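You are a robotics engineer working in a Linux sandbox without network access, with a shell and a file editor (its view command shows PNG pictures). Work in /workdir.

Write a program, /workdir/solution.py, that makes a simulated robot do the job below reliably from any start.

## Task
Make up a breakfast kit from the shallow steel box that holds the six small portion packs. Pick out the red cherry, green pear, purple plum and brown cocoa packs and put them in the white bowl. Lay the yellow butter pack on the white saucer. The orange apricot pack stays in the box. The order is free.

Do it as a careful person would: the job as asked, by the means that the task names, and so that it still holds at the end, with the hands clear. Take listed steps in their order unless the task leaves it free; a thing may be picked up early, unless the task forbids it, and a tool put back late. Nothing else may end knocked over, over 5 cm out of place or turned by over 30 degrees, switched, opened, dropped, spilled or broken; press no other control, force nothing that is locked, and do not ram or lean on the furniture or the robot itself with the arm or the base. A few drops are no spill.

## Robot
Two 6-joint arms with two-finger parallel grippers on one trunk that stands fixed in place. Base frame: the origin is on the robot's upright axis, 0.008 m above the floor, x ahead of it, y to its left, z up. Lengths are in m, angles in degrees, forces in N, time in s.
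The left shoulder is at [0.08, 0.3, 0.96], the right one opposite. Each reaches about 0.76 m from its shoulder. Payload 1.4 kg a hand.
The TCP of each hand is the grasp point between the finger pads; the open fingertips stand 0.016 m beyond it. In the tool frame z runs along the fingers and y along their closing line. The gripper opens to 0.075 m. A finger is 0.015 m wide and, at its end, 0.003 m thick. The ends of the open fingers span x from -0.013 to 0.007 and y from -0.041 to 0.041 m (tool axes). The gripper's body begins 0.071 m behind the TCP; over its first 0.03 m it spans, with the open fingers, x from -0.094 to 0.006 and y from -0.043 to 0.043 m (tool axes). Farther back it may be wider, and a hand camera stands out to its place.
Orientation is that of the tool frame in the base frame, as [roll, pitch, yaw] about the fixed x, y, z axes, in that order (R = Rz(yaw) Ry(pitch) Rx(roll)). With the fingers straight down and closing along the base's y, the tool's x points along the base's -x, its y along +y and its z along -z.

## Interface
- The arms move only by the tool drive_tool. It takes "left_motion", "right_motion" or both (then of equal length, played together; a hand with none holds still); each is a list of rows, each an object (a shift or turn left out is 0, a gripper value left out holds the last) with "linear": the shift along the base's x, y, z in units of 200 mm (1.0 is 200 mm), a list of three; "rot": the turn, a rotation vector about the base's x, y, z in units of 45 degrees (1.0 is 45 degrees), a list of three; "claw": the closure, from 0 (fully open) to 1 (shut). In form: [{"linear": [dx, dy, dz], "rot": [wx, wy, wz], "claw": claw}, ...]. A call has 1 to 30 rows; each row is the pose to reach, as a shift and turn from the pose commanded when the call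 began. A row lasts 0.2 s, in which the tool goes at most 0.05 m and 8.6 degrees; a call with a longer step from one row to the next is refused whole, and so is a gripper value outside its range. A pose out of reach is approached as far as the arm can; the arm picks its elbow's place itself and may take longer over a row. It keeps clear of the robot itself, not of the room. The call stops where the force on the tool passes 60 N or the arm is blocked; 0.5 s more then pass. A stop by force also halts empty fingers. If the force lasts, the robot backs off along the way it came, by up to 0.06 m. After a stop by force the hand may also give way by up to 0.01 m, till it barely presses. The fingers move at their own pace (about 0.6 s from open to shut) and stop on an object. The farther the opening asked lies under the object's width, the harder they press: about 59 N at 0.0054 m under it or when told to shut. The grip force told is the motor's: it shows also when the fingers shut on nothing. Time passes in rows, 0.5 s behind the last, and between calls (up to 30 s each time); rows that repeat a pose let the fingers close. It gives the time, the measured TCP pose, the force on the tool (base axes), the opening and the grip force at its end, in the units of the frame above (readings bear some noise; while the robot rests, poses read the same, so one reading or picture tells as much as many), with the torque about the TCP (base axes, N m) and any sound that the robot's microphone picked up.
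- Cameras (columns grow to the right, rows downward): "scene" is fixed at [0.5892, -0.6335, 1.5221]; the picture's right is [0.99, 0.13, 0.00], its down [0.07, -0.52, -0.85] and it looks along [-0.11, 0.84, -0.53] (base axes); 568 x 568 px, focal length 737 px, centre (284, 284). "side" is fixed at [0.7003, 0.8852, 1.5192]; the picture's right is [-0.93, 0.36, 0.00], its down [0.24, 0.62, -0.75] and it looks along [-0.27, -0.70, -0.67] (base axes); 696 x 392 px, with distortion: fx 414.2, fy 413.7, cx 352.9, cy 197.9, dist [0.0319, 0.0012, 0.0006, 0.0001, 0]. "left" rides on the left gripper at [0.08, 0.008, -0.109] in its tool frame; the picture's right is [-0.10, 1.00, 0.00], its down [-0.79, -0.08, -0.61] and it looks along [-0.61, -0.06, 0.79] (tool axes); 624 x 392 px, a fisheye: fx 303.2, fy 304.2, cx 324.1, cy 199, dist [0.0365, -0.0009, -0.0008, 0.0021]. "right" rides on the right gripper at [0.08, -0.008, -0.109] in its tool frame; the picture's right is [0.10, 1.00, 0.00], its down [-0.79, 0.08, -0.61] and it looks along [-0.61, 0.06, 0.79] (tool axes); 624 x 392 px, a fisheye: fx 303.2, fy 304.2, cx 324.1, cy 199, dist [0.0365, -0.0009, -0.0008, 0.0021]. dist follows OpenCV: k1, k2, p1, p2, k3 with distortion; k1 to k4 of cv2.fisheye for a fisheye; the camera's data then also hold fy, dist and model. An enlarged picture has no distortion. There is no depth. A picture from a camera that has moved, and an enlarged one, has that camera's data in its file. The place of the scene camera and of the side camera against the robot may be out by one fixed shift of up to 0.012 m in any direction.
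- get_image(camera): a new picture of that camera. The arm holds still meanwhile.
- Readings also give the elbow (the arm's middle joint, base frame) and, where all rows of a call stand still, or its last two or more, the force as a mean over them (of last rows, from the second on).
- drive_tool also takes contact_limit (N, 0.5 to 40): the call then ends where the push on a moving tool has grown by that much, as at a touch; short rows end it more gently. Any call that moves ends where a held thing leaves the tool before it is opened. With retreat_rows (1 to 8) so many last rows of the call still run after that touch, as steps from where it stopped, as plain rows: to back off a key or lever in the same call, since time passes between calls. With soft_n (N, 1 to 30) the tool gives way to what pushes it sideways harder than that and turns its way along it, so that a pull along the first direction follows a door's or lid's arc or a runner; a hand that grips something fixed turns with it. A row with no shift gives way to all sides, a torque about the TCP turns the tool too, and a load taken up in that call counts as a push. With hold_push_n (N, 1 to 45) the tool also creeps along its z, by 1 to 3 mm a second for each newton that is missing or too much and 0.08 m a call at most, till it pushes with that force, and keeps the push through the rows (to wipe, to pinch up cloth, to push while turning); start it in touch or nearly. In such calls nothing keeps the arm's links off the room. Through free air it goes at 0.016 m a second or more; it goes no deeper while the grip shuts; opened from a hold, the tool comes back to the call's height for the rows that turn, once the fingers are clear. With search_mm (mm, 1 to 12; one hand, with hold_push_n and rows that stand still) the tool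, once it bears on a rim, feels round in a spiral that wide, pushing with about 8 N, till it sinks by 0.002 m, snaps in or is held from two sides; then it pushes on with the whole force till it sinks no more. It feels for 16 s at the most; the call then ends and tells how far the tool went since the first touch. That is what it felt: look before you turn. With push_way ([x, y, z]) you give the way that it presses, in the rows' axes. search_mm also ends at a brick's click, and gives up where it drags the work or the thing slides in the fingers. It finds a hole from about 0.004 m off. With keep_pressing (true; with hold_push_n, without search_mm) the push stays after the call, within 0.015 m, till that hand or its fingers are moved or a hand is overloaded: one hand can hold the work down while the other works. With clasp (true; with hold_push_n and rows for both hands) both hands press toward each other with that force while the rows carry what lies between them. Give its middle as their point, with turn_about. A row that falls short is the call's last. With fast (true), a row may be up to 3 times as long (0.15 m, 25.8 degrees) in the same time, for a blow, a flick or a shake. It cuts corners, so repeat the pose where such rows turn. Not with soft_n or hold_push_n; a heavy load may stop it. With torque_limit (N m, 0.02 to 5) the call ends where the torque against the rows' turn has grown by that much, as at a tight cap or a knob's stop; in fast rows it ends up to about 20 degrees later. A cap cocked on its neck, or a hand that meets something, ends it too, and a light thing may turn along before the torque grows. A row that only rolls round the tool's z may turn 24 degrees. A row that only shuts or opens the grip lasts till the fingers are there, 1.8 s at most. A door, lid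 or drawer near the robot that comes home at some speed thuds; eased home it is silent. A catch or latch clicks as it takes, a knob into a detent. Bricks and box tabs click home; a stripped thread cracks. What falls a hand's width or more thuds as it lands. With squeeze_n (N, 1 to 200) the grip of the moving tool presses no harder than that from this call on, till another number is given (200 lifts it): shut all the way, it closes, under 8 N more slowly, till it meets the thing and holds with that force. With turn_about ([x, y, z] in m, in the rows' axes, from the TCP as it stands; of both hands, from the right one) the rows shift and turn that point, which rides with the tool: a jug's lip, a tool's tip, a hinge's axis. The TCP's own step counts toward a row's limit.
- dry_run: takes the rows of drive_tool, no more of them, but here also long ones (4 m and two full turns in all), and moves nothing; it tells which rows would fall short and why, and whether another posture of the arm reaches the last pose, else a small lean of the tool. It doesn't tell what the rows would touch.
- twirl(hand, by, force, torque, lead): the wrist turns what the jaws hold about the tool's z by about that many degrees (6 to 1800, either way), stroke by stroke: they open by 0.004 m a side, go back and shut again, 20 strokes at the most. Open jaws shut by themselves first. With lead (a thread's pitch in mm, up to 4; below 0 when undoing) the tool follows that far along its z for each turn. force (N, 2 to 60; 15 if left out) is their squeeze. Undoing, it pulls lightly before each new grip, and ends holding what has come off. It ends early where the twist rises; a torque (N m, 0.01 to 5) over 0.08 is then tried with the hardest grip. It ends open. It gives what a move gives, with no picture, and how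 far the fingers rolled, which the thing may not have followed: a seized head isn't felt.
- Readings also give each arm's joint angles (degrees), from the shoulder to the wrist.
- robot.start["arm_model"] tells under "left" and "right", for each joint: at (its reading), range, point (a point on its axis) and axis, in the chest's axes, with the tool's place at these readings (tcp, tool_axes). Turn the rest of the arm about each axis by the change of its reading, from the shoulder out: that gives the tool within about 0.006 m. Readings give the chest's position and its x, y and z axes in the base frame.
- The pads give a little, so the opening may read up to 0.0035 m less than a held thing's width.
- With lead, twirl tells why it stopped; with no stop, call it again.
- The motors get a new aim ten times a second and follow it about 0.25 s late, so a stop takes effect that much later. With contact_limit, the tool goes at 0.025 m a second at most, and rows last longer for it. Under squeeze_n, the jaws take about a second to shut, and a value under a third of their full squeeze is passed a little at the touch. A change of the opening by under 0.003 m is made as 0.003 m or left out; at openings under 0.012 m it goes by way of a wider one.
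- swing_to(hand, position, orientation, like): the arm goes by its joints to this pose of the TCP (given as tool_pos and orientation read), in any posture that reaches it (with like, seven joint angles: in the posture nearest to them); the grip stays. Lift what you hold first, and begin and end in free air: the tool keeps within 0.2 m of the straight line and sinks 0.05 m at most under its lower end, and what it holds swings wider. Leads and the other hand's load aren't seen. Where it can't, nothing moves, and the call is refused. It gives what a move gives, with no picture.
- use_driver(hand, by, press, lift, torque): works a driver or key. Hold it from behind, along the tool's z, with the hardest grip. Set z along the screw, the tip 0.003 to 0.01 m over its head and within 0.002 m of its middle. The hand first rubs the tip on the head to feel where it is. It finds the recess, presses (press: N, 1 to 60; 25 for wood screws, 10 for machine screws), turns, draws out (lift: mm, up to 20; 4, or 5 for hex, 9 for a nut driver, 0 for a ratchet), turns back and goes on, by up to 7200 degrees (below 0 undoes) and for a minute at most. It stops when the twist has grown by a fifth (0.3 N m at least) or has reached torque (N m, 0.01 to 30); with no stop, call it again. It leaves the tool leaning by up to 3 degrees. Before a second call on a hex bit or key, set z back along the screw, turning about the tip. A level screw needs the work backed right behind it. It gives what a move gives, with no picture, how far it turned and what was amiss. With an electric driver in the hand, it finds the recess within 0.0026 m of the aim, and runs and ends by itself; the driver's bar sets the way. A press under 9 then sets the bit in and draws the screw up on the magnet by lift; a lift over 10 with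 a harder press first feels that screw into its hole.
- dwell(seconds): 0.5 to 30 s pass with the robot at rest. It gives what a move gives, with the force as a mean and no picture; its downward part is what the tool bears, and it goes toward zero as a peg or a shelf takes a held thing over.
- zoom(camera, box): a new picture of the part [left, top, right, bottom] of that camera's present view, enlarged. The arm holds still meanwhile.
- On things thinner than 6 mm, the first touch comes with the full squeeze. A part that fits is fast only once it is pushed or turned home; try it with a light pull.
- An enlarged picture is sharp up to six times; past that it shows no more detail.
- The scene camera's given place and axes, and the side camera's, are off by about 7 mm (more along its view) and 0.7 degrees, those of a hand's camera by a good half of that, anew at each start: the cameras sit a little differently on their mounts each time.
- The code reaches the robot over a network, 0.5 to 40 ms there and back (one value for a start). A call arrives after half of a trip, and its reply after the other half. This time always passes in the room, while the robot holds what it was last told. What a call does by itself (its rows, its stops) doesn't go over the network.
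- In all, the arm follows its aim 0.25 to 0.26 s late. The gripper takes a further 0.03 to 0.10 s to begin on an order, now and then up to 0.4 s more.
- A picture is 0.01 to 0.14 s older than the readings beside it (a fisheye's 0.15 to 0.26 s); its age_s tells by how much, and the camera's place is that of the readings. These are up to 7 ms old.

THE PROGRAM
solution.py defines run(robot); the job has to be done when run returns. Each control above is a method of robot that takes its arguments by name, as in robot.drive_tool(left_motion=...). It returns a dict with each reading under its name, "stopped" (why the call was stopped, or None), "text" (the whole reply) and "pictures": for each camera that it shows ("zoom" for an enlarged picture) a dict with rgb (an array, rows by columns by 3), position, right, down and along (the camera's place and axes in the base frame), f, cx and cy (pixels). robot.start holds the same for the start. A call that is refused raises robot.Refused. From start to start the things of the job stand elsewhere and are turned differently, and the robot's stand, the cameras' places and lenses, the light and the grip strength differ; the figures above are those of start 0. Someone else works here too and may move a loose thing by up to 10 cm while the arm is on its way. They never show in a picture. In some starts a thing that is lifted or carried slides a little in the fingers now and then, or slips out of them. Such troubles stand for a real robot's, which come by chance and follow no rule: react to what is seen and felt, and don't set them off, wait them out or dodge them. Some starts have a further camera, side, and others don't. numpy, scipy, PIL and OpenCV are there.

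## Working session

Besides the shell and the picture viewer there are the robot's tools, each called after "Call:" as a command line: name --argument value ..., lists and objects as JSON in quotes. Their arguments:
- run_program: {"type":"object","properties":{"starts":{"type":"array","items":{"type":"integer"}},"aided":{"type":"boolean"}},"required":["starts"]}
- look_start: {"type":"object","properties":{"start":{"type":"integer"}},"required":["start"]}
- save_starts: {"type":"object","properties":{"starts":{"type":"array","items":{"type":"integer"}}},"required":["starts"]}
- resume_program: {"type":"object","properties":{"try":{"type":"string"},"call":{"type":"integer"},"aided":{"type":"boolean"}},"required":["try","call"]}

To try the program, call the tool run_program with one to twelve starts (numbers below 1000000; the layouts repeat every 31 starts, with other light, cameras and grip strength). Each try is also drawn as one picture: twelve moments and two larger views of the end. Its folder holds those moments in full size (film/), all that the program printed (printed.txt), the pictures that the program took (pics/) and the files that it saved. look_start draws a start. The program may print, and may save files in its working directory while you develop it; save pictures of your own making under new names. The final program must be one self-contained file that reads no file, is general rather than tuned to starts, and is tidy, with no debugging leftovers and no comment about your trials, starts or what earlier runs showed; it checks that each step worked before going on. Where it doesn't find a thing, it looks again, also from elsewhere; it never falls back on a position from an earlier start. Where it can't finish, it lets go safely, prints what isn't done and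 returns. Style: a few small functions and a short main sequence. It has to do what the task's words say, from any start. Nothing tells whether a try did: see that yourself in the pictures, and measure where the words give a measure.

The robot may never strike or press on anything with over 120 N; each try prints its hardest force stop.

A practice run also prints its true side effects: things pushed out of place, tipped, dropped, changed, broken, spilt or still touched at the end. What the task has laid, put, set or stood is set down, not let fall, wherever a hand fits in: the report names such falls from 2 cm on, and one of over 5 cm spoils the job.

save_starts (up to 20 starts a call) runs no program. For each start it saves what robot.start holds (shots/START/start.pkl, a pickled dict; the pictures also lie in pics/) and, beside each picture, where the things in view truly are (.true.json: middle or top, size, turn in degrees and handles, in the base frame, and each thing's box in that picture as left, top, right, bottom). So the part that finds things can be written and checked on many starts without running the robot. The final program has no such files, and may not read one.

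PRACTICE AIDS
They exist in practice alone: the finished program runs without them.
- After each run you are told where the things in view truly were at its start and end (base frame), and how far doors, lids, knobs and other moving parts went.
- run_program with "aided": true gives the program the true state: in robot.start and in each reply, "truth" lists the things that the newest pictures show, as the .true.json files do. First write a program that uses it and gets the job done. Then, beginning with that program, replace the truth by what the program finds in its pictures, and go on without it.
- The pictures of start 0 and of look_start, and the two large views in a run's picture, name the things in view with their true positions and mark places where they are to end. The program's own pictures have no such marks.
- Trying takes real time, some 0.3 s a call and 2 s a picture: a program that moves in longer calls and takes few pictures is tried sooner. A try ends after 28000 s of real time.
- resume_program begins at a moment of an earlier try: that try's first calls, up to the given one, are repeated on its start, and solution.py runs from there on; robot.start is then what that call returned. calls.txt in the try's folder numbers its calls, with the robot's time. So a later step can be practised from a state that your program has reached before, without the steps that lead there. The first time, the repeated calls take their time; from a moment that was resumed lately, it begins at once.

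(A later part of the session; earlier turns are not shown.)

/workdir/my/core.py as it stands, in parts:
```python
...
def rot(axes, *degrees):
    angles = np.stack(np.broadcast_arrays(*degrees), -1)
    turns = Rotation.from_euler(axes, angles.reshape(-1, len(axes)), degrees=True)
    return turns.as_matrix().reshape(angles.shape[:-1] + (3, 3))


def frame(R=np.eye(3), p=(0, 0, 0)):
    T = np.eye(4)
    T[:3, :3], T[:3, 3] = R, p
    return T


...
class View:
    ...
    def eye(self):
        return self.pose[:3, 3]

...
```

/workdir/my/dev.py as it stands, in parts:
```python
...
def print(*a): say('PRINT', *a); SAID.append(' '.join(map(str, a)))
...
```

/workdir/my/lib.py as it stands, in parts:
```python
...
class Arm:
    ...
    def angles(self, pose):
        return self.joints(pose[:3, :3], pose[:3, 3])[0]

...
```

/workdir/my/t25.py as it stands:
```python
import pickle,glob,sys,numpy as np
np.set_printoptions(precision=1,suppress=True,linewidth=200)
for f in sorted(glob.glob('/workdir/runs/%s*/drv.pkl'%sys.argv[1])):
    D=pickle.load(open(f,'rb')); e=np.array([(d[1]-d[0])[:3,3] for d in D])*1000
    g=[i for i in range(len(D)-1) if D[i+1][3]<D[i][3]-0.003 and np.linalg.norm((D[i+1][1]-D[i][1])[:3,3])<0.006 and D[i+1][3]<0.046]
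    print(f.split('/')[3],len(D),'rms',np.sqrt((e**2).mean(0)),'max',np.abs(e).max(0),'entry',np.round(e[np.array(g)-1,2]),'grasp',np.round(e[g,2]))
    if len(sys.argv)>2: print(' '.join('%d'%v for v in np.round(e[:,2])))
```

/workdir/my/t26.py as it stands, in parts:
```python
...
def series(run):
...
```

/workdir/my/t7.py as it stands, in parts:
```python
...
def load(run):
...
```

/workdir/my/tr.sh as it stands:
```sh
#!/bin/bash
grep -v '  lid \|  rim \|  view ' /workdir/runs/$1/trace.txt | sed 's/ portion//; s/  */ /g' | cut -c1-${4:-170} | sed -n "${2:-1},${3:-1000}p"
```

Call:
run_program --starts '[37,39,41,42,44,45,46,47]' --aided true

```text
start 37: the program ran to its end; ended at 249 s after 154 calls; force stops 0; side effects: none; picture: runs/014_start37/film.png
truly, at the start (base frame, m): cherry portion middle [0.527, 0.346, 0.868], turned -174.0 degrees; cereal bowl middle [0.565, 0.492, 0.886], turned -176.0 degrees; pear portion middle [0.535, 0.266, 0.868], turned -174.0 degrees; plum portion middle [0.543, 0.187, 0.868], turned -174.0 degrees; cocoa portion middle [0.61, 0.274, 0.868], turned -174.0 degrees; butter portion middle [0.6, 0.364, 0.868], turned -174.0 degrees; saucer middle [0.514, 0.051, 0.867], turned -175.0 degrees; probe thermometer middle [0.582, -0.289, 0.868], turned -84.0 degrees; egg middle [0.491, 0.692, 0.88], turned -170.0 degrees; egg middle [0.483, 0.766, 0.88], turned -169.0 degrees; egg pan middle [0.522, 0.756, 0.882], turned -84.0 degrees; egg middle [0.552, 0.688, 0.881], turned -175.0 degrees; ice maker switch middle [0.714, -0.137, 0.937], turned to -0.0 degrees (shut 0.0, open 44.0); salad counter top drawer middle [0.69, -0.28, 0.675], slid to 0.0 (shut 0.0, open 0.46); egg middle [0.475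, 0.841, 0.88], turned -170.0 degrees; egg middle [0.544, 0.762, 0.881], turned -175.0 degrees
truly, at the end (base frame, m): cherry portion middle [0.569, 0.508, 0.878], turned -155.0 degrees; cereal bowl middle [0.568, 0.494, 0.886], turned -176.0 degrees; pear portion middle [0.579, 0.475, 0.885], turned -155.0 degrees; plum portion middle [0.548, 0.502, 0.893], turned -140.0 degrees; cocoa portion middle [0.581, 0.468, 0.897], turned -155.0 degrees; butter portion middle [0.509, 0.047, 0.873], turned 150.0 degrees; saucer middle [0.514, 0.051, 0.867], turned -175.0 degrees; probe thermometer middle [0.582, -0.289, 0.868], turned -84.0 degrees; egg middle [0.491, 0.692, 0.88], turned -170.0 degrees; egg middle [0.483, 0.766, 0.88], turned -169.0 degrees; ice maker switch middle [0.714, -0.137, 0.937], turned to -0.0 degrees (shut 0.0, open 44.0); salad counter top drawer middle [0.69, -0.28, 0.675], slid to 0.0 (shut 0.0, open 0.46); egg pan middle [0.522, 0.756, 0.882], turned -84.0 degrees; egg middle [0.552, 0.688, 0.881], turned -175.0 degrees; egg middle [0.475, 0.841, 0.88], turned -170.0 degrees; blending pot middle [0.69, -0.552, 0.912], turned -174.0 degrees
truly, parts that move: ice maker switch turns from 0 (shut) to 44 (open) degrees: -0 at the start, -0 to -0 on the way, -0 at the end; salad counter top drawer slides from 0 (shut) to 460 (open) mm: 0 at the start, 0 to 0 on the way, 0 at the end; plate warmer door turns from 0 (shut) to 100 (open) degrees: 0 at the start, 0 to 0 on the way, 0 at the end; egg boiler switch turns from 0 (shut) to 44 (open) degrees: -0 at the start, -0 to -0 on the way, -0 at the end; plate warmer dial turns from 0 (shut) to 180 (open) degrees: 0 at the start, 0 to 0 on the way, 0 at the end
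plum: the fingers didn't get hold of it 3 ['done']

start 39: the program ran to its end; ended at 202 s after 132 calls; force stops 0; side effects: none; picture: runs/014_start39/film.png
truly, at the start (base frame, m): cherry portion middle [0.574, 0.288, 0.88], turned 178.0 degrees; cereal bowl middle [0.558, 0.431, 0.898], turned -1.0 degrees; pear portion middle [0.572, 0.208, 0.88], turned 178.0 degrees; plum portion middle [0.569, 0.128, 0.88], turned 178.0 degrees; cocoa portion middle [0.647, 0.206, 0.88], turned 178.0 degrees; butter portion middle [0.649, 0.295, 0.88], turned 178.0 degrees; saucer middle [0.614, -0.023, 0.878], turned 102.0 degrees; probe thermometer middle [0.544, -0.349, 0.88], turned -92.0 degrees; probe thermometer switch middle [0.515, -0.456, 0.878], turned to -0.0 degrees (shut 0.0, open 44.0); fruit pan middle [0.612, 0.207, 0.884], turned -92.0 degrees; apricot portion middle [0.644, 0.116, 0.88], turned 178.0 degrees; ice maker switch middle [0.695, -0.216, 0.949], turned to -0.0 degrees (shut 0.0, open 44.0); salad counter top drawer middle [0.652, -0.355, 0.686], slid to 0.0 (shut 0.0, open 0.46); egg middle [0.585, 0.635, 0.892], turned -177.0 degrees; blending pot middle [0.616, -0.624, 0.924], turned 178.0 degrees; plate warmer door middle [0.483, 0.213, 0.507], turned to 0.0 degrees (shut 0.0, open 100.0)
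truly, at the end (base frame, m): cherry portion middle [0.551, 0.446, 0.89], turned -166.0 degrees; cereal bowl middle [0.557, 0.433, 0.898], turned -1.0 degrees; pear portion middle [0.561, 0.415, 0.89], turned -166.0 degrees; plum portion middle [0.55, 0.457, 0.905], turned -168.0 degrees; cocoa portion middle [0.559, 0.416, 0.905], turned -139.0 degrees; butter portion middle [0.607, -0.023, 0.885], turned 145.0 degrees; saucer middle [0.614, -0.023, 0.878], turned 102.0 degrees; probe thermometer middle [0.544, -0.349, 0.88], turned -92.0 degrees; probe thermometer switch middle [0.515, -0.456, 0.878], turned to -0.0 degrees (shut 0.0, open 44.0); fruit pan middle [0.612, 0.207, 0.884], turned -92.0 degrees; ice maker switch middle [0.695, -0.216, 0.949], turned to -0.0 degrees (shut 0.0, open 44.0); apricot portion middle [0.644, 0.116, 0.88], turned 178.0 degrees; salad counter top drawer middle [0.652, -0.355, 0.686], slid to 0.0 (shut 0.0, open 0.46); blending pot middle [0.616, -0.624, 0.924], turned 178.0 degrees; egg middle [0.585, 0.635, 0.892], turned -177.0 degrees; egg middle [0.645, 0.623, 0.893], turned 178.0 degrees
truly, parts that move: probe thermometer switch turns from 0 (shut) to 44 (open) degrees: -0 at the start, -0 to -0 on the way, -0 at the end; ice maker switch turns from 0 (shut) to 44 (open) degrees: -0 at the start, -0 to -0 on the way, -0 at the end; salad counter top drawer slides from 0 (shut) to 460 (open) mm: 0 at the start, 0 to 0 on the way, 0 at the end; plate warmer door turns from 0 (shut) to 100 (open) degrees: 0 at the start, 0 to 0 on the way, 0 at the end; plate warmer dial turns from 0 (shut) to 180 (open) degrees: 0 at the start, 0 to 0 on the way, 0 at the end; ice maker lid turns from 0 (shut) to 100 (open) degrees: -0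 at the start, -0 to -0 on the way, -0 at the end
butter: the fingers didn't get hold of it 2 ['done']

start 41: the program ran to its end; ended at 234 s after 148 calls; force stops 0; side effects: none; picture: runs/014_start41/film.png
truly, at the start (base frame, m): cherry portion middle [0.534, 0.333, 0.864], turned -175.0 degrees; cereal bowl middle [0.609, 0.5, 0.882], turned 7.0 degrees; pear portion middle [0.541, 0.254, 0.864], turned -175.0 degrees; plum portion middle [0.548, 0.174, 0.864], turned -175.0 degrees; cocoa portion middle [0.616, 0.261, 0.864], turned -175.0 degrees; butter portion middle [0.607, 0.35, 0.864], turned -175.0 degrees; saucer middle [0.628, 0.027, 0.862], turned -77.0 degrees; probe thermometer middle [0.581, -0.303, 0.864], turned -85.0 degrees; egg middle [0.502, 0.68, 0.876], turned -170.0 degrees; egg middle [0.495, 0.754, 0.876], turned -170.0 degrees; egg pan middle [0.534, 0.743, 0.878], turned -85.0 degrees; ice maker switch middle [0.715, -0.152, 0.933], turned to -0.0 degrees (shut 0.0, open 44.0); egg middle [0.488, 0.829, 0.876], turned -170.0 degrees; egg middle [0.563, 0.675, 0.877], turned -175.0 degrees; salad counter top drawer middle [0.689, -0.295, 0.67], slid to 0.0 (shut 0.0, open 0.46); egg middle [0.556, 0.75, 0.877], turned -175.0 degrees
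truly, at the end (base frame, m): cherry portion middle [0.604, 0.515, 0.874], turned -158.0 degrees; cereal bowl middle [0.609, 0.5, 0.882], turned 7.0 degrees; pear portion middle [0.62, 0.483, 0.881], turned -158.0 degrees; plum portion middle [0.602, 0.519, 0.889], turned -147.0 degrees; cocoa portion middle [0.612, 0.472, 0.894], turned -176.0 degrees; butter portion middle [0.62, 0.026, 0.869], turned 151.0 degrees; saucer middle [0.628, 0.027, 0.862], turned -77.0 degrees; probe thermometer middle [0.581, -0.303, 0.864], turned -85.0 degrees; egg middle [0.502, 0.68, 0.876], turned -170.0 degrees; egg middle [0.495, 0.754, 0.876], turned -170.0 degrees; ice maker switch middle [0.715, -0.152, 0.933], turned to -0.0 degrees (shut 0.0, open 44.0); salad counter top drawer middle [0.689, -0.295, 0.67], slid to 0.0 (shut 0.0, open 0.46); egg pan middle [0.534, 0.743, 0.878], turned -85.0 degrees; egg middle [0.488, 0.829, 0.876], turned -170.0 degrees; egg middle [0.563, 0.675, 0.877], turned -175.0 degrees; egg middle [0.556, 0.75, 0.877], turned -175.0 degrees
truly, parts that move: ice maker switch turns from 0 (shut) to 44 (open) degrees: -0 at the start, -0 to -0 on the way, -0 at the end; salad counter top drawer slides from 0 (shut) to 460 (open) mm: 0 at the start, 0 to 0 on the way, 0 at the end; plate warmer door turns from 0 (shut) to 100 (open) degrees: 0 at the start, 0 to 0 on the way, 0 at the end; egg boiler switch turns from 0 (shut) to 44 (open) degrees: -0 at the start, -0 to -0 on the way, -0 at the end; plate warmer dial turns from 0 (shut) to 180 (open) degrees: 0 at the start, 0 to 0 on the way, 0 at the end; ice maker lid turns from 0 (shut) to 100 (open) degrees: -0 at the start, -0 to -0 on the way, -0 at the end; probe thermometer switch turns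 from 0 (shut) to 44 (open) degrees: -0 at the start, -0 to -0 on the way, -0 at the end
cherry: stopped in row 4 (left hand): the held thing left th; butter: stopped in row 5 (left hand): the held thing left th 3 ['done']

start 42: the program ran to its end; ended at 178 s after 120 calls; force stops 0; side effects: none; picture: runs/014_start42/film.png
truly, at the start (base frame, m): cherry portion middle [0.586, 0.316, 0.866], turned 179.0 degrees; cereal bowl middle [0.575, 0.487, 0.884], turned 76.0 degrees; pear portion middle [0.585, 0.236, 0.866], turned 179.0 degrees; plum portion middle [0.584, 0.156, 0.866], turned 179.0 degrees; cocoa portion middle [0.66, 0.235, 0.866], turned 179.0 degrees; butter portion middle [0.662, 0.325, 0.866], turned 179.0 degrees; saucer middle [0.674, 0.007, 0.865], turned -92.0 degrees; probe thermometer middle [0.563, -0.321, 0.866], turned -91.0 degrees; fruit pan middle [0.625, 0.235, 0.87], turned -91.0 degrees; apricot portion middle [0.658, 0.145, 0.866], turned 179.0 degrees; ice maker switch middle [0.713, -0.186, 0.935], turned to -0.0 degrees (shut 0.0, open 44.0); salad counter top drawer middle [0.672, -0.326, 0.672], slid to 0.0 (shut 0.0, open 0.46); blending pot middle [0.638, -0.595, 0.91], turned 179.0 degrees; plate warmer door middle [0.496, 0.24, 0.493], turned to 0.0 degrees (shut 0.0, open 100.0); egg middle [0.593, 0.664, 0.878], turned -177.0 degrees; egg middle [0.654, 0.652, 0.879], turned 178.0 degrees
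truly, at the end (base frame, m): cherry portion middle [0.567, 0.504, 0.876], turned -157.0 degrees; cereal bowl middle [0.574, 0.488, 0.884], turned 76.0 degrees; pear portion middle [0.582, 0.472, 0.876], turned -157.0 degrees; plum portion middle [0.567, 0.512, 0.89], turned -160.0 degrees; cocoa portion middle [0.585, 0.472, 0.89], turned -142.0 degrees; butter portion middle [0.668, 0.009, 0.871], turned 151.0 degrees; saucer middle [0.674, 0.007, 0.865], turned -92.0 degrees; probe thermometer middle [0.563, -0.321, 0.866], turned -91.0 degrees; fruit pan middle [0.626, 0.235, 0.87], turned -91.0 degrees; apricot portion middle [0.659, 0.144, 0.866], turned 179.0 degrees; ice maker switch middle [0.713, -0.186, 0.935], turned to -0.0 degrees (shut 0.0, open 44.0); salad counter top drawer middle [0.672, -0.326, 0.672], slid to 0.0 (shut 0.0, open 0.46); blending pot middle [0.638, -0.595, 0.91], turned 179.0 degrees; egg middle [0.593, 0.664, 0.878], turned -177.0 degrees; egg middle [0.654, 0.652, 0.879], turned 178.0 degrees
truly, parts that move: ice maker switch turns from 0 (shut) to 44 (open) degrees: -0 at the start, -0 to -0 on the way, -0 at the end; salad counter top drawer slides from 0 (shut) to 460 (open) mm: 0 at the start, 0 to 0 on the way, 0 at the end; plate warmer door turns from 0 (shut) to 100 (open) degrees: 0 at the start, 0 to 0 on the way, 0 at the end; plate warmer dial turns from 0 (shut) to 180 (open) degrees: 0 at the start, 0 to 0 on the way, 0 at the end; ice maker lid turns from 0 (shut) to 100 (open) degrees: -0 at the start, -0 to -0 on the way, -0 at the end; probe thermometer switch turns from 0 (shut) to 44 (open) degrees: -0 at the start, -0 to -0 on the way, -0 at the end
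 1 ['done']

start 44: the program ran to its end; ended at 202 s after 132 calls; force stops 0; side effects: none; picture: runs/014_start44/film.png
truly, at the start (base frame, m): cherry portion middle [0.573, 0.474, 0.876], turned -178.0 degrees; cereal bowl middle [0.588, 0.634, 0.894], turned -11.0 degrees; pear portion middle [0.576, 0.394, 0.876], turned -178.0 degrees; plum portion middle [0.579, 0.314, 0.876], turned -178.0 degrees; cocoa portion middle [0.651, 0.397, 0.876], turned -178.0 degrees; butter portion middle [0.648, 0.487, 0.876], turned -178.0 degrees; saucer middle [0.718, 0.166, 0.875], turned 9.0 degrees; probe thermometer switch middle [0.561, -0.272, 0.874], turned to -0.0 degrees (shut 0.0, open 44.0); probe thermometer middle [0.584, -0.163, 0.876], turned -88.0 degrees; blending pot middle [0.673, -0.433, 0.92], turned -178.0 degrees; salad counter top drawer middle [0.692, -0.162, 0.682], slid to 0.0 (shut 0.0, open 0.46); egg middle [0.561, 0.822, 0.888], turned -174.0 degrees; ice maker switch middle [0.726, -0.021, 0.945], turned to -0.0 degrees (shut 0.0, open 44.0)
truly, at the end (base frame, m): cherry portion middle [0.578, 0.647, 0.886], turned -141.0 degrees; cereal bowl middle [0.585, 0.635, 0.894], turned -12.0 degrees; pear portion middle [0.595, 0.618, 0.893], turned -141.0 degrees; plum portion middle [0.565, 0.646, 0.901], turned -135.0 degrees; cocoa portion middle [0.597, 0.608, 0.905], turned -153.0 degrees; butter portion middle [0.712, 0.168, 0.882], turned 169.0 degrees; saucer middle [0.718, 0.166, 0.875], turned 9.0 degrees; probe thermometer switch middle [0.561, -0.272, 0.874], turned to -0.0 degrees (shut 0.0, open 44.0); probe thermometer middle [0.584, -0.163, 0.876], turned -88.0 degrees; blending pot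 middle [0.673, -0.433, 0.92], turned -178.0 degrees; salad counter top drawer middle [0.692, -0.162, 0.682], slid to 0.0 (shut 0.0, open 0.46); egg middle [0.561, 0.822, 0.888], turned -174.0 degrees; ice maker switch middle [0.726, -0.021, 0.945], turned to -0.0 degrees (shut 0.0, open 44.0)
truly, parts that move: probe thermometer switch turns from 0 (shut) to 44 (open) degrees: -0 at the start, -0 to -0 on the way, -0 at the end; salad counter top drawer slides from 0 (shut) to 460 (open) mm: 0 at the start, 0 to 0 on the way, 0 at the end; ice maker switch turns from 0 (shut) to 44 (open) degrees: -0 at the start, -0 to -0 on the way, -0 at the end; plate warmer door turns from 0 (shut) to 100 (open) degrees: 0 at the start, 0 to 0 on the way, 0 at the end; plate warmer dial turns from 0 (shut) to 180 (open) degrees: 0 at the start, 0 to 0 on the way, 0 at the end; ice maker lid turns from 0 (shut) to 100 (open) degrees: -0 at the start, -0 to -0 on the way, -0 at the end
pear: the fingers didn't get hold of it 2 ['done']

start 45: the program ran to its end; ended at 176 s after 119 calls; force stops 0; side effects: none; picture: runs/014_start45/film.png
truly, at the start (base frame, m): cherry portion middle [0.564, 0.269, 0.869], turned 177.0 degrees; cereal bowl middle [0.555, 0.419, 0.886], turned -180.0 degrees; pear portion middle [0.561, 0.189, 0.869], turned 177.0 degrees; plum portion middle [0.557, 0.109, 0.869], turned 177.0 degrees; cocoa portion middle [0.636, 0.186, 0.869], turned 177.0 degrees; butter portion middle [0.64, 0.276, 0.869], turned 177.0 degrees; saucer middle [0.667, -0.037, 0.867], turned -96.0 degrees; probe thermometer middle [0.524, -0.367, 0.868], turned -93.0 degrees; probe thermometer switch middle [0.494, -0.474, 0.866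], turned to -0.0 degrees (shut 0.0, open 44.0); fruit pan middle [0.601, 0.187, 0.872], turned -93.0 degrees; ice maker switch middle [0.678, -0.237, 0.937], turned to -0.0 degrees (shut 0.0, open 44.0); apricot portion middle [0.632, 0.096, 0.869], turned 177.0 degrees; salad counter top drawer middle [0.633, -0.375, 0.675], slid to 0.0 (shut 0.0, open 0.46); egg middle [0.58, 0.616, 0.88], turned -178.0 degrees; egg middle [0.641, 0.603, 0.881], turned 177.0 degrees; blending pot middle [0.592, -0.643, 0.912], turned 177.0 degrees
truly, at the end (base frame, m): cherry portion middle [0.549, 0.434, 0.879], turned -162.0 degrees; cereal bowl middle [0.555, 0.419, 0.886], turned -180.0 degrees; pear portion middle [0.557, 0.402, 0.879], turned -163.0 degrees; plum portion middle [0.55, 0.439, 0.893], turned -166.0 degrees; cocoa portion middle [0.558, 0.403, 0.893], turned -155.0 degrees; butter portion middle [0.665, -0.04, 0.874], turned 165.0 degrees; saucer middle [0.667, -0.037, 0.867], turned -96.0 degrees; probe thermometer middle [0.524, -0.367, 0.868], turned -93.0 degrees; probe thermometer switch middle [0.494, -0.474, 0.866], turned to -0.0 degrees (shut 0.0, open 44.0); fruit pan middle [0.601, 0.187, 0.872], turned -93.0 degrees; ice maker switch middle [0.678, -0.237, 0.937], turned to -0.0 degrees (shut 0.0, open 44.0); salad counter top drawer middle [0.633, -0.375, 0.675], slid to 0.0 (shut 0.0, open 0.46); apricot portion middle [0.632, 0.096, 0.869], turned 177.0 degrees; egg middle [0.58, 0.616, 0.88], turned -178.0 degrees; blending pot middle [0.592, -0.643, 0.912], turned 177.0 degrees; egg middle [0.641, 0.603, 0.881], turned 177.0 degrees
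truly, parts that move: probe thermometer switch turns from 0 (shut) to 44 (open) degrees: -0 at the start, -0 to -0 on the way, -0 at the end; ice maker switch turns from 0 (shut) to 44 (open) degrees: -0 at the start, -0 to -0 on the way, -0 at the end; salad counter top drawer slides from 0 (shut) to 460 (open) mm: 0 at the start, 0 to 0 on the way, 0 at the end; plate warmer door turns from 0 (shut) to 100 (open) degrees: 0 at the start, 0 to 0 on the way, 0 at the end; plate warmer dial turns from 0 (shut) to 180 (open) degrees: 0 at the start, 0 to 0 on the way, 0 at the end; ice maker lid turns from 0 (shut) to 100 (open) degrees: -0 at the start, -0 to -0 on the way, -0 at the end
 1 ['done']

start 46: the program ran to its end; ended at 189 s after 126 calls; force stops 0; side effects: none; picture: runs/014_start46/film.png
truly, at the start (base frame, m): cherry portion middle [0.546, 0.332, 0.862], turned -180.0 degrees; cereal bowl middle [0.519, 0.496, 0.88], turned -69.0 degrees; pear portion middle [0.546, 0.252, 0.862], turned -180.0 degrees; plum portion middle [0.547, 0.172, 0.862], turned -180.0 degrees; cocoa portion middle [0.621, 0.252, 0.862], turned -180.0 degrees; butter portion middle [0.621, 0.342, 0.862], turned -180.0 degrees; saucer middle [0.653, 0.005, 0.86], turned -179.0 degrees; probe thermometer middle [0.538, -0.306, 0.862], turned -90.0 degrees; ice maker switch middle [0.684, -0.168, 0.931], turned to -0.0 degrees (shut 0.0, open 44.0); salad counter top drawer middle [0.646, -0.308, 0.668], slid to 0.0 (shut 0.0, open 0.46); egg middle [0.544, 0.679, 0.874], turned -175.0 degrees; blending pot middle [0.619, -0.578, 0.906], turned -180.0 degrees; egg middle [0.544, 0.754, 0.874], turned -175.0 degrees; egg pan middle [0.582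, 0.74, 0.876], turned -90.0 degrees; egg middle [0.544, 0.83, 0.874], turned -175.0 degrees; egg middle [0.605, 0.669, 0.875], turned 180.0 degrees
truly, at the end (base frame, m): cherry portion middle [0.531, 0.49, 0.872], turned -158.0 degrees; cereal bowl middle [0.54, 0.475, 0.88], turned -69.0 degrees; pear portion middle [0.545, 0.457, 0.872], turned -161.0 degrees; plum portion middle [0.53, 0.497, 0.886], turned -160.0 degrees; cocoa portion middle [0.547, 0.455, 0.886], turned -149.0 degrees; butter portion middle [0.651, 0.002, 0.866], turned 154.0 degrees; saucer middle [0.653, 0.005, 0.86], turned -179.0 degrees; probe thermometer middle [0.538, -0.306, 0.862], turned -90.0 degrees; probe thermometer switch middle [0.512, -0.414, 0.859], turned to -0.0 degrees (shut 0.0, open 44.0); ice maker switch middle [0.684, -0.168, 0.931], turned to -0.0 degrees (shut 0.0, open 44.0); salad counter top drawer middle [0.646, -0.308, 0.668], slid to 0.0 (shut 0.0, open 0.46); egg middle [0.544, 0.679, 0.874], turned -175.0 degrees; blending pot middle [0.619, -0.578, 0.906], turned -180.0 degrees; egg middle [0.544, 0.754, 0.874], turned -175.0 degrees; egg pan middle [0.582, 0.74, 0.876], turned -90.0 degrees; egg middle [0.544, 0.83, 0.874], turned -175.0 degrees
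truly, parts that move: ice maker switch turns from 0 (shut) to 44 (open) degrees: -0 at the start, -0 to -0 on the way, -0 at the end; salad counter top drawer slides from 0 (shut) to 460 (open) mm: 0 at the start, 0 to 0 on the way, 0 at the end; plate warmer door turns from 0 (shut) to 100 (open) degrees: 0 at the start, 0 to 0 on the way, 0 at the end; plate warmer dial turns from 0 (shut) to 180 (open) degrees: 0 at the start, 0 to 0 on the way, 0 at the end; ice maker lid turns from 0 (shut) to 100 (open) degrees: -0 at the start, -0 to -0 on the way, -0 at the end; probe thermometer switch turns from 0 (shut) to 44 (open) degrees: -0 at the start, -0 to -0 on the way, -0 at the end
 1 ['done']

start 47: the program ran to its end; ended at 185 s after 122 calls; force stops 0; side effects: none; picture: runs/014_start47/film.png
truly, at the start (base frame, m): cherry portion middle [0.557, 0.336, 0.869], turned -176.0 degrees; cereal bowl middle [0.612, 0.5, 0.887], turned 82.0 degrees; pear portion middle [0.562, 0.257, 0.869], turned -176.0 degrees; plum portion middle [0.567, 0.177, 0.869], turned -176.0 degrees; cocoa portion middle [0.637, 0.262, 0.869], turned -176.0 degrees; butter portion middle [0.631, 0.351, 0.869], turned -176.0 degrees; saucer middle [0.681, 0.024, 0.868], turned -83.0 degrees; probe thermometer middle [0.587, -0.3, 0.869], turned -86.0 degrees; egg middle [0.534, 0.684, 0.881], turned -172.0 degrees; egg middle [0.529, 0.758, 0.881], turned -171.0 degrees; ice maker switch middle [0.725, -0.153, 0.938], turned to -0.0 degrees (shut 0.0, open 44.0); salad counter top drawer middle [0.696, -0.296, 0.675], slid to 0.0 (shut 0.0, open 0.46); egg pan middle [0.567, 0.746, 0.883], turned -86.0 degrees; egg middle [0.524, 0.833, 0.881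], turned -172.0 degrees; egg middle [0.595, 0.677, 0.882], turned -177.0 degrees; blending pot middle [0.685, -0.567, 0.913], turned -176.0 degrees
truly, at the end (base frame, m): cherry portion middle [0.66, 0.499, 0.879], turned -154.0 degrees; cereal bowl middle [0.671, 0.486, 0.887], turned 83.0 degrees; pear portion middle [0.68, 0.471, 0.879], turned -151.0 degrees; plum portion middle [0.664, 0.513, 0.893], turned -158.0 degrees; cocoa portion middle [0.681, 0.474, 0.893], turned -144.0 degrees; butter portion middle [0.676, 0.022, 0.874], turned 155.0 degrees; saucer middle [0.681, 0.024, 0.868], turned -83.0 degrees; probe thermometer switch middle [0.569, -0.409, 0.866], turned to -0.0 degrees (shut 0.0, open 44.0); probe thermometer middle [0.587, -0.3, 0.869], turned -86.0 degrees; egg middle [0.534, 0.684, 0.881], turned -172.0 degrees; egg middle [0.529, 0.758, 0.881], turned -171.0 degrees; ice maker switch middle [0.725, -0.153, 0.938], turned to -0.0 degrees (shut 0.0, open 44.0); salad counter top drawer middle [0.696, -0.296, 0.675], slid to 0.0 (shut 0.0, open 0.46); egg pan middle [0.567, 0.746, 0.883], turned -86.0 degrees; egg middle [0.524, 0.833, 0.881], turned -172.0 degrees; blending pot middle [0.685, -0.567, 0.913], turned -176.0 degrees
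truly, parts that move: ice maker switch turns from 0 (shut) to 44 (open) degrees: -0 at the start, -0 to -0 on the way, -0 at the end; salad counter top drawer slides from 0 (shut) to 460 (open) mm: 0 at the start, 0 to 0 on the way, 0 at the end; plate warmer door turns from 0 (shut) to 100 (open) degrees: 0 at the start, 0 to 0 on the way, 0 at the end; egg boiler switch turns from 0 (shut) to 44 (open) degrees: -0 at the start, -0 to -0 on the way, -0 at the end; plate warmer dial turns from 0 (shut) to 180 (open) degrees: 0 at the start, 0 to 0 on the way, 0 at the end; egg boiler lid turns from 0 (shut) to 100 (open) degrees: -0 at the start, -0 to -0 on the way, -0 at the end; ice maker lid turns from 0 (shut) to 100 (open) degrees: -0 at the start, -0 to -0 on the way, -0 at the end; probe thermometer switch turns from 0 (shut) to 44 (open) degrees: -0 at the start, -0 to -0 on the way, -0 at the end
 1 ['done']
```

```bash
cd /workdir && for r in 37 39 44; do echo "== $r"; my/tr.sh 014_start$r 1 1000 150 | grep -B9 "PRINT.*hold"; done; python3 my/t25.py 014
```

```text
== 37
 follow ['plum', 'apricot'] -0.0274 [10.191 -2.31 -4.255]
 #61 packs skew [1.9 7.2 0. ] plu [ 16 -11 8] apr [ 15 -14 7] box [ 17 -12 7]
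#62 to [0.544 0.212 0.968] tilt 17.6 err [24.9 -5.2 4.4] Fz -3.9 gap 0.057 
#63 to [0.558 0.21 0.966] tilt 17.5 err [22.1 -3.3 1.2] Fz -1.2 gap 0.057 
#64 to [0.572 0.208 0.908] tilt 17.5 err [-8.2 1.9 -0.1] Fz 1 gap 0.057 
 TRUE plum [0.561, 0.214, 0.87] -174 5 was [0.556, 0.214, 0.868]
#65 to [0.572 0.208 0.886] tilt 17.5 err [-6.4 2. 14.5] Fz 5 gap 0.057 
#66 to [0.571 0.208 0.888] tilt 17.5 err [-5.7 1.7 12.8] Fz 3.6 gap 0.057 
#67 to [0.572 0.208 0.908] tilt 17.5 err [-5.7 1. -3.7] Fz -0.2 gap 0.057 
PRINT plum: the fingers didn't get hold of it
--
 #75 packs skew [1.7 7.2 0. ] plu [ 17 -12 7] apr [ 16 -14 6] box [ 8 -6 11]
#76 to [0.535 0.217 0.972] tilt 16.9 err [ 25.8 -4.3 -10.2] Fz 1.1 gap 0.0559 ['left hand out of reach, approached as far as the arm can:row 5 (row 5:
#77 to [0.555 0.211 0.97 ] tilt 17.5 err [ 9. -0.9 -14.2] Fz -2.1 gap 0.0559 
 TRUE plum [0.564, 0.214, 0.869] -174 1 was [0.561, 0.214, 0.868]
#78 to [0.577 0.207 0.907] tilt 17.5 err [-6.7 2. -6.3] Fz 3.7 gap 0.0559 
 TRUE plum [0.571, 0.212, 0.868] -174 0 was [0.564, 0.214, 0.869]
#79 to [0.577 0.207 0.885] tilt 17.5 err [-2.6 1.6 14.6] Fz 7.6 gap 0.0559 
#80 to [0.577 0.208 0.887] tilt 17.5 err [-1.8 1.4 12.9] Fz 6.1 gap 0.0559 
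#81 to [0.577 0.207 0.907] tilt 17.5 err [-0. 0.9 -6.3] Fz 1.7 gap 0.0559 
PRINT plum: the fingers didn't get hold of it
== 39
 grasp butter 1.56 hit=0.358 side=2 sw=0 lean=0 tilt=30 back=0 bias=0 room=7 span=0.496
#100 to [0.626 0.298 0.976] tilt 30 err [ 0.3 -1.9 -1.4] Fz 2.2 gap 0.0466 
#101 to [0.635 0.298 0.958] tilt 30 err [2.1 2. 5.9] Fz -1.8 gap 0.0466 
 follow ['butter'] 0.723 [5.648 4.979 5.402]
 #102 packs skew [ 0. 3.8 -0. ] but [ 9 9 11] box [14 6 11]
#103 to [0.649 0.303 0.922] tilt 30 err [-0.8 -2.1 -2. ] Fz 1 gap 0.0466 
#104 to [0.649 0.303 0.9 ] tilt 30 err [ 1.8 -4.7 8.5] Fz 2.5 gap 0.0466 
#105 to [0.65 0.303 0.901] tilt 30.1 err [ 1.6 -3.8 7.5] Fz 0.2 gap 0.0466 
#106 to [0.649 0.303 0.922] tilt 30 err [1.2 0.5 1.1] Fz -2.6 gap 0.0466 
PRINT butter: the fingers didn't get hold of it
== 44
 follow ['pear', 'apricot', 'cocoa', 'butter', 'plum'] 0.474 [-0.178 2.532 -1.237]
 #36 packs skew [-1.9 -0.2 0. ] pea [ 2 0 -1] apr [ 4 -1 -2] coc [ 4 0 -2] but [ 6 1 -3] plu [2 0 0] box [ 3 0 -2]
 TRUE pear [0.586, 0.366, 0.876] -178 0 was [0.577, 0.395, 0.876]
#37 to [0.57 0.394 0.907] tilt 32.5 err [-1.1 0.4 0.1] Fz 0.6 gap 0.0481 
 TRUE pear [0.599, 0.368, 0.876] -178 0 was [0.586, 0.366, 0.876]
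#38 to [0.57 0.394 0.885] tilt 32.5 err [10.3 0.4 14.2] Fz 5.8 gap 0.0481 
#39 to [0.571 0.394 0.886] tilt 32.9 err [ 9.2 0.5 12.4] Fz 5.7 gap 0.0481 
 TRUE pear [0.594, 0.367, 0.876] -178 0 was [0.6, 0.368, 0.876]
#40 to [0.57 0.394 0.907] tilt 32.5 err [-2. -0. -1.9] Fz -1.8 gap 0.0481 
PRINT pear: the fingers didn't get hold of it
014_start37 110 rms [6.6 1.4 5.3] max [30.4  5.2 16.7] entry [-2. -1. -5. -2. -1.] grasp [ 1. -1.  1.  1.  2.]
014_start39 93 rms [1.4 1.4 3.8] max [ 4.4  4.8 14.3] entry [-3.  1.  1. -2.  1.] grasp [-1.  1.  0. -2.  5.]
014_start41 106 rms [1.4 1.2 2.5] max [ 3.8  3.9 15.4] entry [-2. -4. -1. -0.  0.  4. -2.] grasp [ 0. -1.  0. -0. -1.  1.  1.]
014_start42 84 rms [1.  0.9 2.8] max [ 3.2  2.6 13.5] entry [ 3. -2.  0.  6. -2.] grasp [0. 2. 1. 1. 4.]
014_start44 93 rms [1.9 1.1 3.2] max [10.3  3.4 14.2] entry [ 1.  2.  0.  0. -5.] grasp [ 0. -0. -1.  1.  3.]
014_start45 83 rms [1.4 1.1 2.9] max [ 4.   3.3 10.5] entry [-1. -2. -1. -1. -1.] grasp [-0.  2.  0.  1.  2.]
014_start46 87 rms [1.1 1.  2.3] max [3.2 3.  9.3] entry [ 0. -4.  1. -2. -0.] grasp [1. 1. 3. 2. 3.]
014_start47 85 rms [1.1 1.1 3. ] max [2.8 3.4 8.8] entry [-3. -1. -2. -2. -1.] grasp [-0. -0. -1.  0.  3.]
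```

```bash
cd /workdir && my/tr.sh 014_start37 1 1000 330 | awk '/^#5[4-9] |^ #5[4-9] /{p=1} /^#98 /{p=0} p' | grep -v "follow" | cut -c1-330
```

```text
 #54 packs skew [1.5 5.6 0.1] apr [ 4 -9 12] coc [ 5 -9 13] plu [ 4 -8 13] box [ 6 -8 12]
 grasp plum 0.724 hit=0 side=2 sw=0 lean=0 tilt=17.5 back=0 bias=0 room=7 span=0.457
#55 to [0.542 0.179 0.971] tilt 17.5 err [0.6 1.8 0.7] Fz 0.8 gap 0.047 
 TRUE plum [0.556, 0.214, 0.868] -174 0 was [0.543, 0.187, 0.868]
#56 to [0.542 0.179 0.926] tilt 17.5 err [-0.6 0.2 -1. ] Fz 1.6 gap 0.047 
 #57 packs skew [1.8 5.5 0.1] plu [ 6 -9 12] apr [ 5 -11 12] box [ 7 -9 12]
 grasp plum 0.724 hit=0 side=1 sw=0 lean=0 tilt=17.5 back=0 bias=0 room=7 span=0.49
#58 to [0.541 0.179 0.971] tilt 17.3 err [ 0.6 -0.4 -0.1] Fz -3 gap 0.047 
#59 to [0.547 0.212 0.97 ] tilt 17.5 err [30.4 -3.5 3.7] Fz -4.5 gap 0.057 
#60 to [0.561 0.21 0.925] tilt 17.5 err [-4.6 -0.3 -1.5] Fz 1.7 gap 0.057 
 #61 packs skew [1.9 7.2 0. ] plu [ 16 -11 8] apr [ 15 -14 7] box [ 17 -12 7]
#62 to [0.544 0.212 0.968] tilt 17.6 err [24.9 -5.2 4.4] Fz -3.9 gap 0.057 
#63 to [0.558 0.21 0.966] tilt 17.5 err [22.1 -3.3 1.2] Fz -1.2 gap 0.057 
#64 to [0.572 0.208 0.908] tilt 17.5 err [-8.2 1.9 -0.1] Fz 1 gap 0.057 
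 TRUE plum [0.561, 0.214, 0.87] -174 5 was [0.556, 0.214, 0.868]
#65 to [0.572 0.208 0.886] tilt 17.5 err [-6.4 2. 14.5] Fz 5 gap 0.057 
#66 to [0.571 0.208 0.888] tilt 17.5 err [-5.7 1.7 12.8] Fz 3.6 gap 0.057 
#67 to [0.572 0.208 0.908] tilt 17.5 err [-5.7 1. -3.7] Fz -0.2 gap 0.057 
PRINT plum: the fingers didn't get hold of it
#68 to [0.55 0.212 0.967] tilt 17.2 err [25.6 -5.2 4. ] Fz -4.7 gap 0.057 
#69 to [0.562 0.497 0.993] tilt 25.7 err [-9.4 0.5 -5.2] Fz 0.9 gap 0.057 
 #70 dish bow [13 20 5] [-7.041 8.183 0. ] 1.06 0.159 48.8
#71 to [0.547 0.208 0.97 ] tilt 17.2 err [-8.7 0.9 -4.3] Fz 1.1 gap 0.0747 
 #72 packs skew [1.3 6.1 0. ] plu [ 6 -6 13] apr [ 6 -8 11] box [ 8 -6 11]
 grasp plum 0.724 hit=0 side=1 sw=0 lean=0 tilt=17.5 back=0 bias=0 room=7 span=0.492
#73 to [0.55 0.215 0.97 ] tilt 17.5 err [21.4 -2.4 0.1] Fz -2.1 gap 0.0559 
#74 to [0.566 0.213 0.926] tilt 17.5 err [-10.1 1.2 -10.3] Fz 1.3 gap 0.0559 
 #75 packs skew [1.7 7.2 0. ] plu [ 17 -12 7] apr [ 16 -14 6] box [ 8 -6 11]
#76 to [0.535 0.217 0.972] tilt 16.9 err [ 25.8 -4.3 -10.2] Fz 1.1 gap 0.0559 ['left hand out of reach, approached as far as the arm can:row 5 (row 5: joint 4 at its end (1 is at the shoulder); short by 0.016 m and 0.0 degrees)']
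#77 to [0.555 0.211 0.97 ] tilt 17.5 err [ 9. -0.9 -14.2] Fz -2.1 gap 0.0559 
 TRUE plum [0.564, 0.214, 0.869] -174 1 was [0.561, 0.214, 0.868]
#78 to [0.577 0.207 0.907] tilt 17.5 err [-6.7 2. -6.3] Fz 3.7 gap 0.0559 
 TRUE plum [0.571, 0.212, 0.868] -174 0 was [0.564, 0.214, 0.869]
#79 to [0.577 0.207 0.885] tilt 17.5 err [-2.6 1.6 14.6] Fz 7.6 gap 0.0559 
#80 to [0.577 0.208 0.887] tilt 17.5 err [-1.8 1.4 12.9] Fz 6.1 gap 0.0559 
#81 to [0.577 0.207 0.907] tilt 17.5 err [-0. 0.9 -6.3] Fz 1.7 gap 0.0559 
PRINT plum: the fingers didn't get hold of it
#82 to [0.554 0.212 0.97 ] tilt 17.3 err [ 6. -1.1 -13.5] Fz -2.8 gap 0.0559 
#83 to [0.557 0.495 0.995] tilt 25 err [ -7. -0.2 -16.7] Fz -4.3 gap 0.0559 
#84 to [0.555 0.505 0.997] tilt 25.7 err [ -5.7 0.5 -12.6] Fz -1.8 gap 0.0559 
 #85 dish bow [ 4 18 9] [-8.368 -2.085 0. ] 1.01 0.153 49.1
#86 to [0.548 0.208 0.978] tilt 17.8 err [ -7.2 1. -12.7] Fz 1.6 gap 0.0747 
 #87 packs skew [1. 6. 0.] apr [ 5 -8 12] plu [ 5 -6 13] coc [ 8 -8 11] box [ 9 -6 10]
 grasp plum 0.641 hit=0 side=2 sw=0 lean=0 tilt=15 back=0 bias=0 room=7 span=0.486
#88 to [0.562 0.207 0.969] tilt 15 err [-3.3 1. -9.5] Fz -2.2 gap 0.047 
#89 to [0.571 0.205 0.926] tilt 15 err [ -5.1 0.6 -14. ] Fz -1.3 gap 0.047 
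 #90 packs skew [1. 6. 0.] plu [12 -9 9] box [ 9 -6 10]
#91 to [0.559 0.207 0.969] tilt 14 err [-2.7 -0.2 -9.1] Fz -1.3 gap 0.047 
#92 to [0.562 0.205 0.969] tilt 15 err [-0.1 0.3 -7.3] Fz -1.9 gap 0.047 
#93 to [0.577 0.202 0.909] tilt 15 err [-2.7 1. -5.1] Fz 1 gap 0.047 
#94 to [0.577 0.202 0.887] tilt 15 err [-4.2 1.3 0.6] Fz 7.2 gap 0.047 
 TRUE plum [0.571, 0.215, 0.868] -173 0 was [0.57, 0.212, 0.868]
#95 to [0.577 0.203 0.887] tilt 14.9 err [-3.3 2.4 0.3] Fz 6.6 gap 0.0329 
 TRUE plum [0.571, 0.214, 0.884] -173 0 was [0.571, 0.215, 0.868]
#96 to [0.577 0.202 0.909] tilt 15 err [-1.3 1. -4.7] Fz -1.3 gap 0.0329 
 release plum 3.78 az=-30 tilt=27.5 lean=0 near=0 fall=1.17 slant=11.8 height=52.3 span=0.495
 TRUE plum [0.556, 0.216, 0.935] -173 1 was [0.571, 0.214, 0.884]
#97 to [0.565 0.205 0.964] tilt 15 err [-0.8 -0.2 -9.1] Fz -2.1 gap 0.0329 
 TRUE plum [0.557, 0.523, 0.937] 176 14 was [0.556, 0.216, 0.935]
```

```bash
cd /workdir && python3 - <<'E'
import pickle
R=pickle.load(open('runs/014_start37/raw.pkl','rb'))
m=R[0][2]['arm_model']['left']
print([(j['at'],j['range']) for j in (m['joints'] if 'joints' in m else m)])
for n,kw,r in R:
    if n in (58,59,62,63,68,73,76,77): print(n,r['left_joint angles'],r['left_orientation'])
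E
my/tr.sh 014_start39 1 1000 150 | awk '/^#98 |^ #98 /{p=1} /^#101 /{p=0} /^#109 |^ #109 /{p=1} /^#120 /{p=0} p'
```

```text
#98 to [0.603 0.298 0.988] tilt 27.8 err [-4.4 -1.2 -0.5] Fz 2.3 gap 0.0747 
 follow ['butter'] -0.384 [ 2.229 0.335 -6.287]
 #99 packs skew [-0.1 3.4 -0. ] but [5 3 5] box [9 1 6]
 grasp butter 1.56 hit=0.358 side=2 sw=0 lean=0 tilt=30 back=0 bias=0 room=7 span=0.496
#100 to [0.626 0.298 0.976] tilt 30 err [ 0.3 -1.9 -1.4] Fz 2.2 gap 0.0466 
 #109 dish sau [-6 -8 11] [ 1.396 -3.687 0. ] 0.976 -0.205 53.5
#110 to [0.61 0.303 0.987] tilt 27.8 err [ 1.8 1.3 -12.9] Fz 1 gap 0.0747 
 #111 packs skew [ 0. 3.8 -0. ] but [7 9 9] box [14 5 11]
 grasp butter 2.51 hit=2.44 side=2 sw=0 lean=0 tilt=32.5 back=0 bias=0 room=5 span=0.488
#112 to [0.637 0.304 0.982] tilt 32.5 err [ 4.3 2.3 -1.4] Fz 1.4 gap 0.0437 
#113 to [0.644 0.304 0.968] tilt 32.5 err [-0.5 -0.5 -9.1] Fz 1.9 gap 0.0437 
 #114 packs skew [ 0. 3.8 -0. ] but [ 7 4 11] box [14 5 11]
#115 to [0.648 0.299 0.922] tilt 32.5 err [-0. -0.6 0.7] Fz 0.8 gap 0.0437 
#116 to [0.648 0.299 0.9 ] tilt 32.5 err [ 0.7 -1.3 4.5] Fz 0.5 gap 0.0437 
 TRUE butter [0.651, 0.299, 0.88] 178 0 was [0.65, 0.296, 0.88]
#117 to [0.648 0.299 0.901] tilt 32.6 err [-0.5 -0.5 3. ] Fz -0.1 gap 0.0326 
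 TRUE butter [0.651, 0.3, 0.901] 178 0 was [0.651, 0.299, 0.88]
#118 to [0.648 0.299 0.922] tilt 32.5 err [-0.6 -1.2 0.9] Fz -3 gap 0.0326 
 release butter 1.08 az=0 tilt=42.5 lean=0 near=0 fall=0 slant=9.35 height=15.7 span=0.489
 TRUE butter [0.648, 0.3, 0.93] 178 0 was [0.651, 0.3, 0.901]
#119 to [0.647 0.298 0.953] tilt 32.7 err [0.1 2.7 2.1] Fz -2.2 gap 0.0326 
 TRUE butter [0.605, -0.015, 0.917] 144 8 was [0.648, 0.3, 0.93]Traceback (most recent call last):
  File "<stdin>", line 4, in <module>
TypeError: string indices must be integers, not 'str'
```

```bash
cd /workdir && python3 - <<'E'
import pickle
R=pickle.load(open('runs/014_start37/raw.pkl','rb'))
print(str(R[0][2]['arm_model']['left'])[:420])
for n,kw,r in R:
    if n in (58,59,62,63,68,73,76,77): print(n,r['left_joint angles'],r['left_orientation'])
print([k for k in R[[x[0] for x in R].index(76)][2]])
E
```

```text
{'at': [-60.41, 25.24, 0.0, 97.25, 58.2, 90.51, -60.38], 'range': [[-148.0, 173.0], [-88.0, 118.0], [0.0, 0.0], [2.0, 175.0], [-88.0, 88.0], [2.0, 178.0], [-118.0, 118.0]], 'point': [[0.06, 0.3, -0.0409], [0.0699, 0.3174, 0.0], [0.0699, 0.3174, 0.0], [0.1255, 0.4153, 0.2388], [0.2435, 0.623, 0.1578], [0.2625, 0.6566, 0.0834], [0.2425, 0.622, 0.0486]], 'axis': [[0.0, 0.0, -1.0], [-0.8696, 0.4938, 0.0], [0.0, 0.0, 0.0]
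58 [14.3, 42.9, 0.0, 48.1, 67.1, 95.3, 18.2] [-177.8, 22.5, -174.7]
59 [8.9, 52.8, 0.0, 29.5, 80.9, 72.3, -75.6] [167.2, 20.8, 90.5]
62 [9.1, 51.2, 0.0, 32.5, 81.0, 71.7, -76.2] [168.7, 21.0, 90.2]
63 [9.0, 54.0, 0.0, 28.6, 80.8, 72.2, -75.3] [167.6, 20.8, 90.8]
68 [9.1, 52.8, 0.0, 30.1, 80.9, 72.1, -75.6] [167.8, 20.8, 90.5]
73 [8.7, 51.7, 0.0, 32.0, 80.9, 72.5, -76.0] [168.6, 20.2, 90.9]
76 [8.9, 50.5, 0.0, 35.7, 81.0, 72.7, -75.6] [171.3, 19.6, 92.0]
77 [9.1, 52.0, 0.0, 34.4, 80.8, 72.5, -75.3] [171.5, 19.9, 92.1]
['stopped', 'text', 't', 'left_tool_pos', 'left_orientation', 'left_wrist_force', 'left_moment', 'left_grip_width', 'left_gripper_force', 'left_joint angles', 'left_elbow', 'left hand out of reach, approached as far as the arm can', 'right_tool_pos', 'right_orientation', 'right_wrist_force', 'right_moment', 'right_grip_width', 'right_gripper_force', 'right_joint angles', 'right_elbow', "left joints allow a turn about the tool's z of", 'chest position', 'chest axes']
```

```bash
cd /workdir/my && python3 - <<'E'
from t26 import *
import glob
for f in sorted(glob.glob('/workdir/runs/01[234]*/raw.pkl')):
    run=f.split('/')[3]; arm,S=series(run)
    st=pickle.load(open(f,'rb'))[0][2]; off=np.array(st['left_tool_pos'])-[0.4008,0.3,0.902]
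    if abs(off[1])>0.02: R0=rot('xyz',180,0,180).T@rot('xyz',*st['left_orientation'])
    else: R0=np.eye(3)
    L=[(s['n'],round(float(arm.angles(frame(s['cmd'][:3,:3]@R0,s['cmd'][:3,3]+off))[3])),float(s['qr'][4]),round(float(np.linalg.norm(s['F'])))) for s in S]
    print(run,[x for x in L if x[1]>80 or x[2]>79.5][:10])
E
```

```text
012_start2 [(5, 79, 80.1, 3), (12, 77, 79.8, 1), (121, 81, 81.4, 6)]
012_start23 []
012_start24 []
012_start27 []
012_start9 [(119, 82, 81.8, 2)]
013_start3 [(119, 80, 79.8, 9)]
013_start4 [(33, 80, 81.9, 12), (40, 80, 80.5, 3), (119, 79, 79.6, 5)]
013_start5 [(118, 82, 82.2, 4)]
013_start9 [(119, 82, 82.5, 9)]
014_start37 [(59, 87, 80.9, 8), (62, 89, 81.0, 4), (63, 86, 80.8, 3), (68, 87, 80.9, 6), (73, 88, 80.9, 3), (74, 79, 79.9, 2), (76, 92, 81.0, 11), (77, 88, 80.8, 5), (82, 89, 80.9, 3), (154, 81, 77.6, 4)]
014_start39 [(12, 81, 80.5, 9)]
014_start41 [(148, 84, 82.3, 4)]
014_start42 [(120, 80, 80.5, 5)]
014_start44 []
014_start45 [(12, 80, 80.2, 12), (19, 78, 79.8, 2), (34, 80, 80.3, 8), (41, 79, 80.8, 6)]
014_start46 [(14, 83, 83.8, 2), (21, 83, 83.7, 5), (22, 79, 80.7, 7), (38, 83, 85.2, 7), (41, 84, 85.5, 2), (48, 83, 84.6, 10), (55, 78, 79.7, 10), (63, 79, 79.6, 10), (70, 78, 80.1, 6)]
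014_start47 [(5, 80, 80.7, 6), (122, 79, 79.9, 4)]
```

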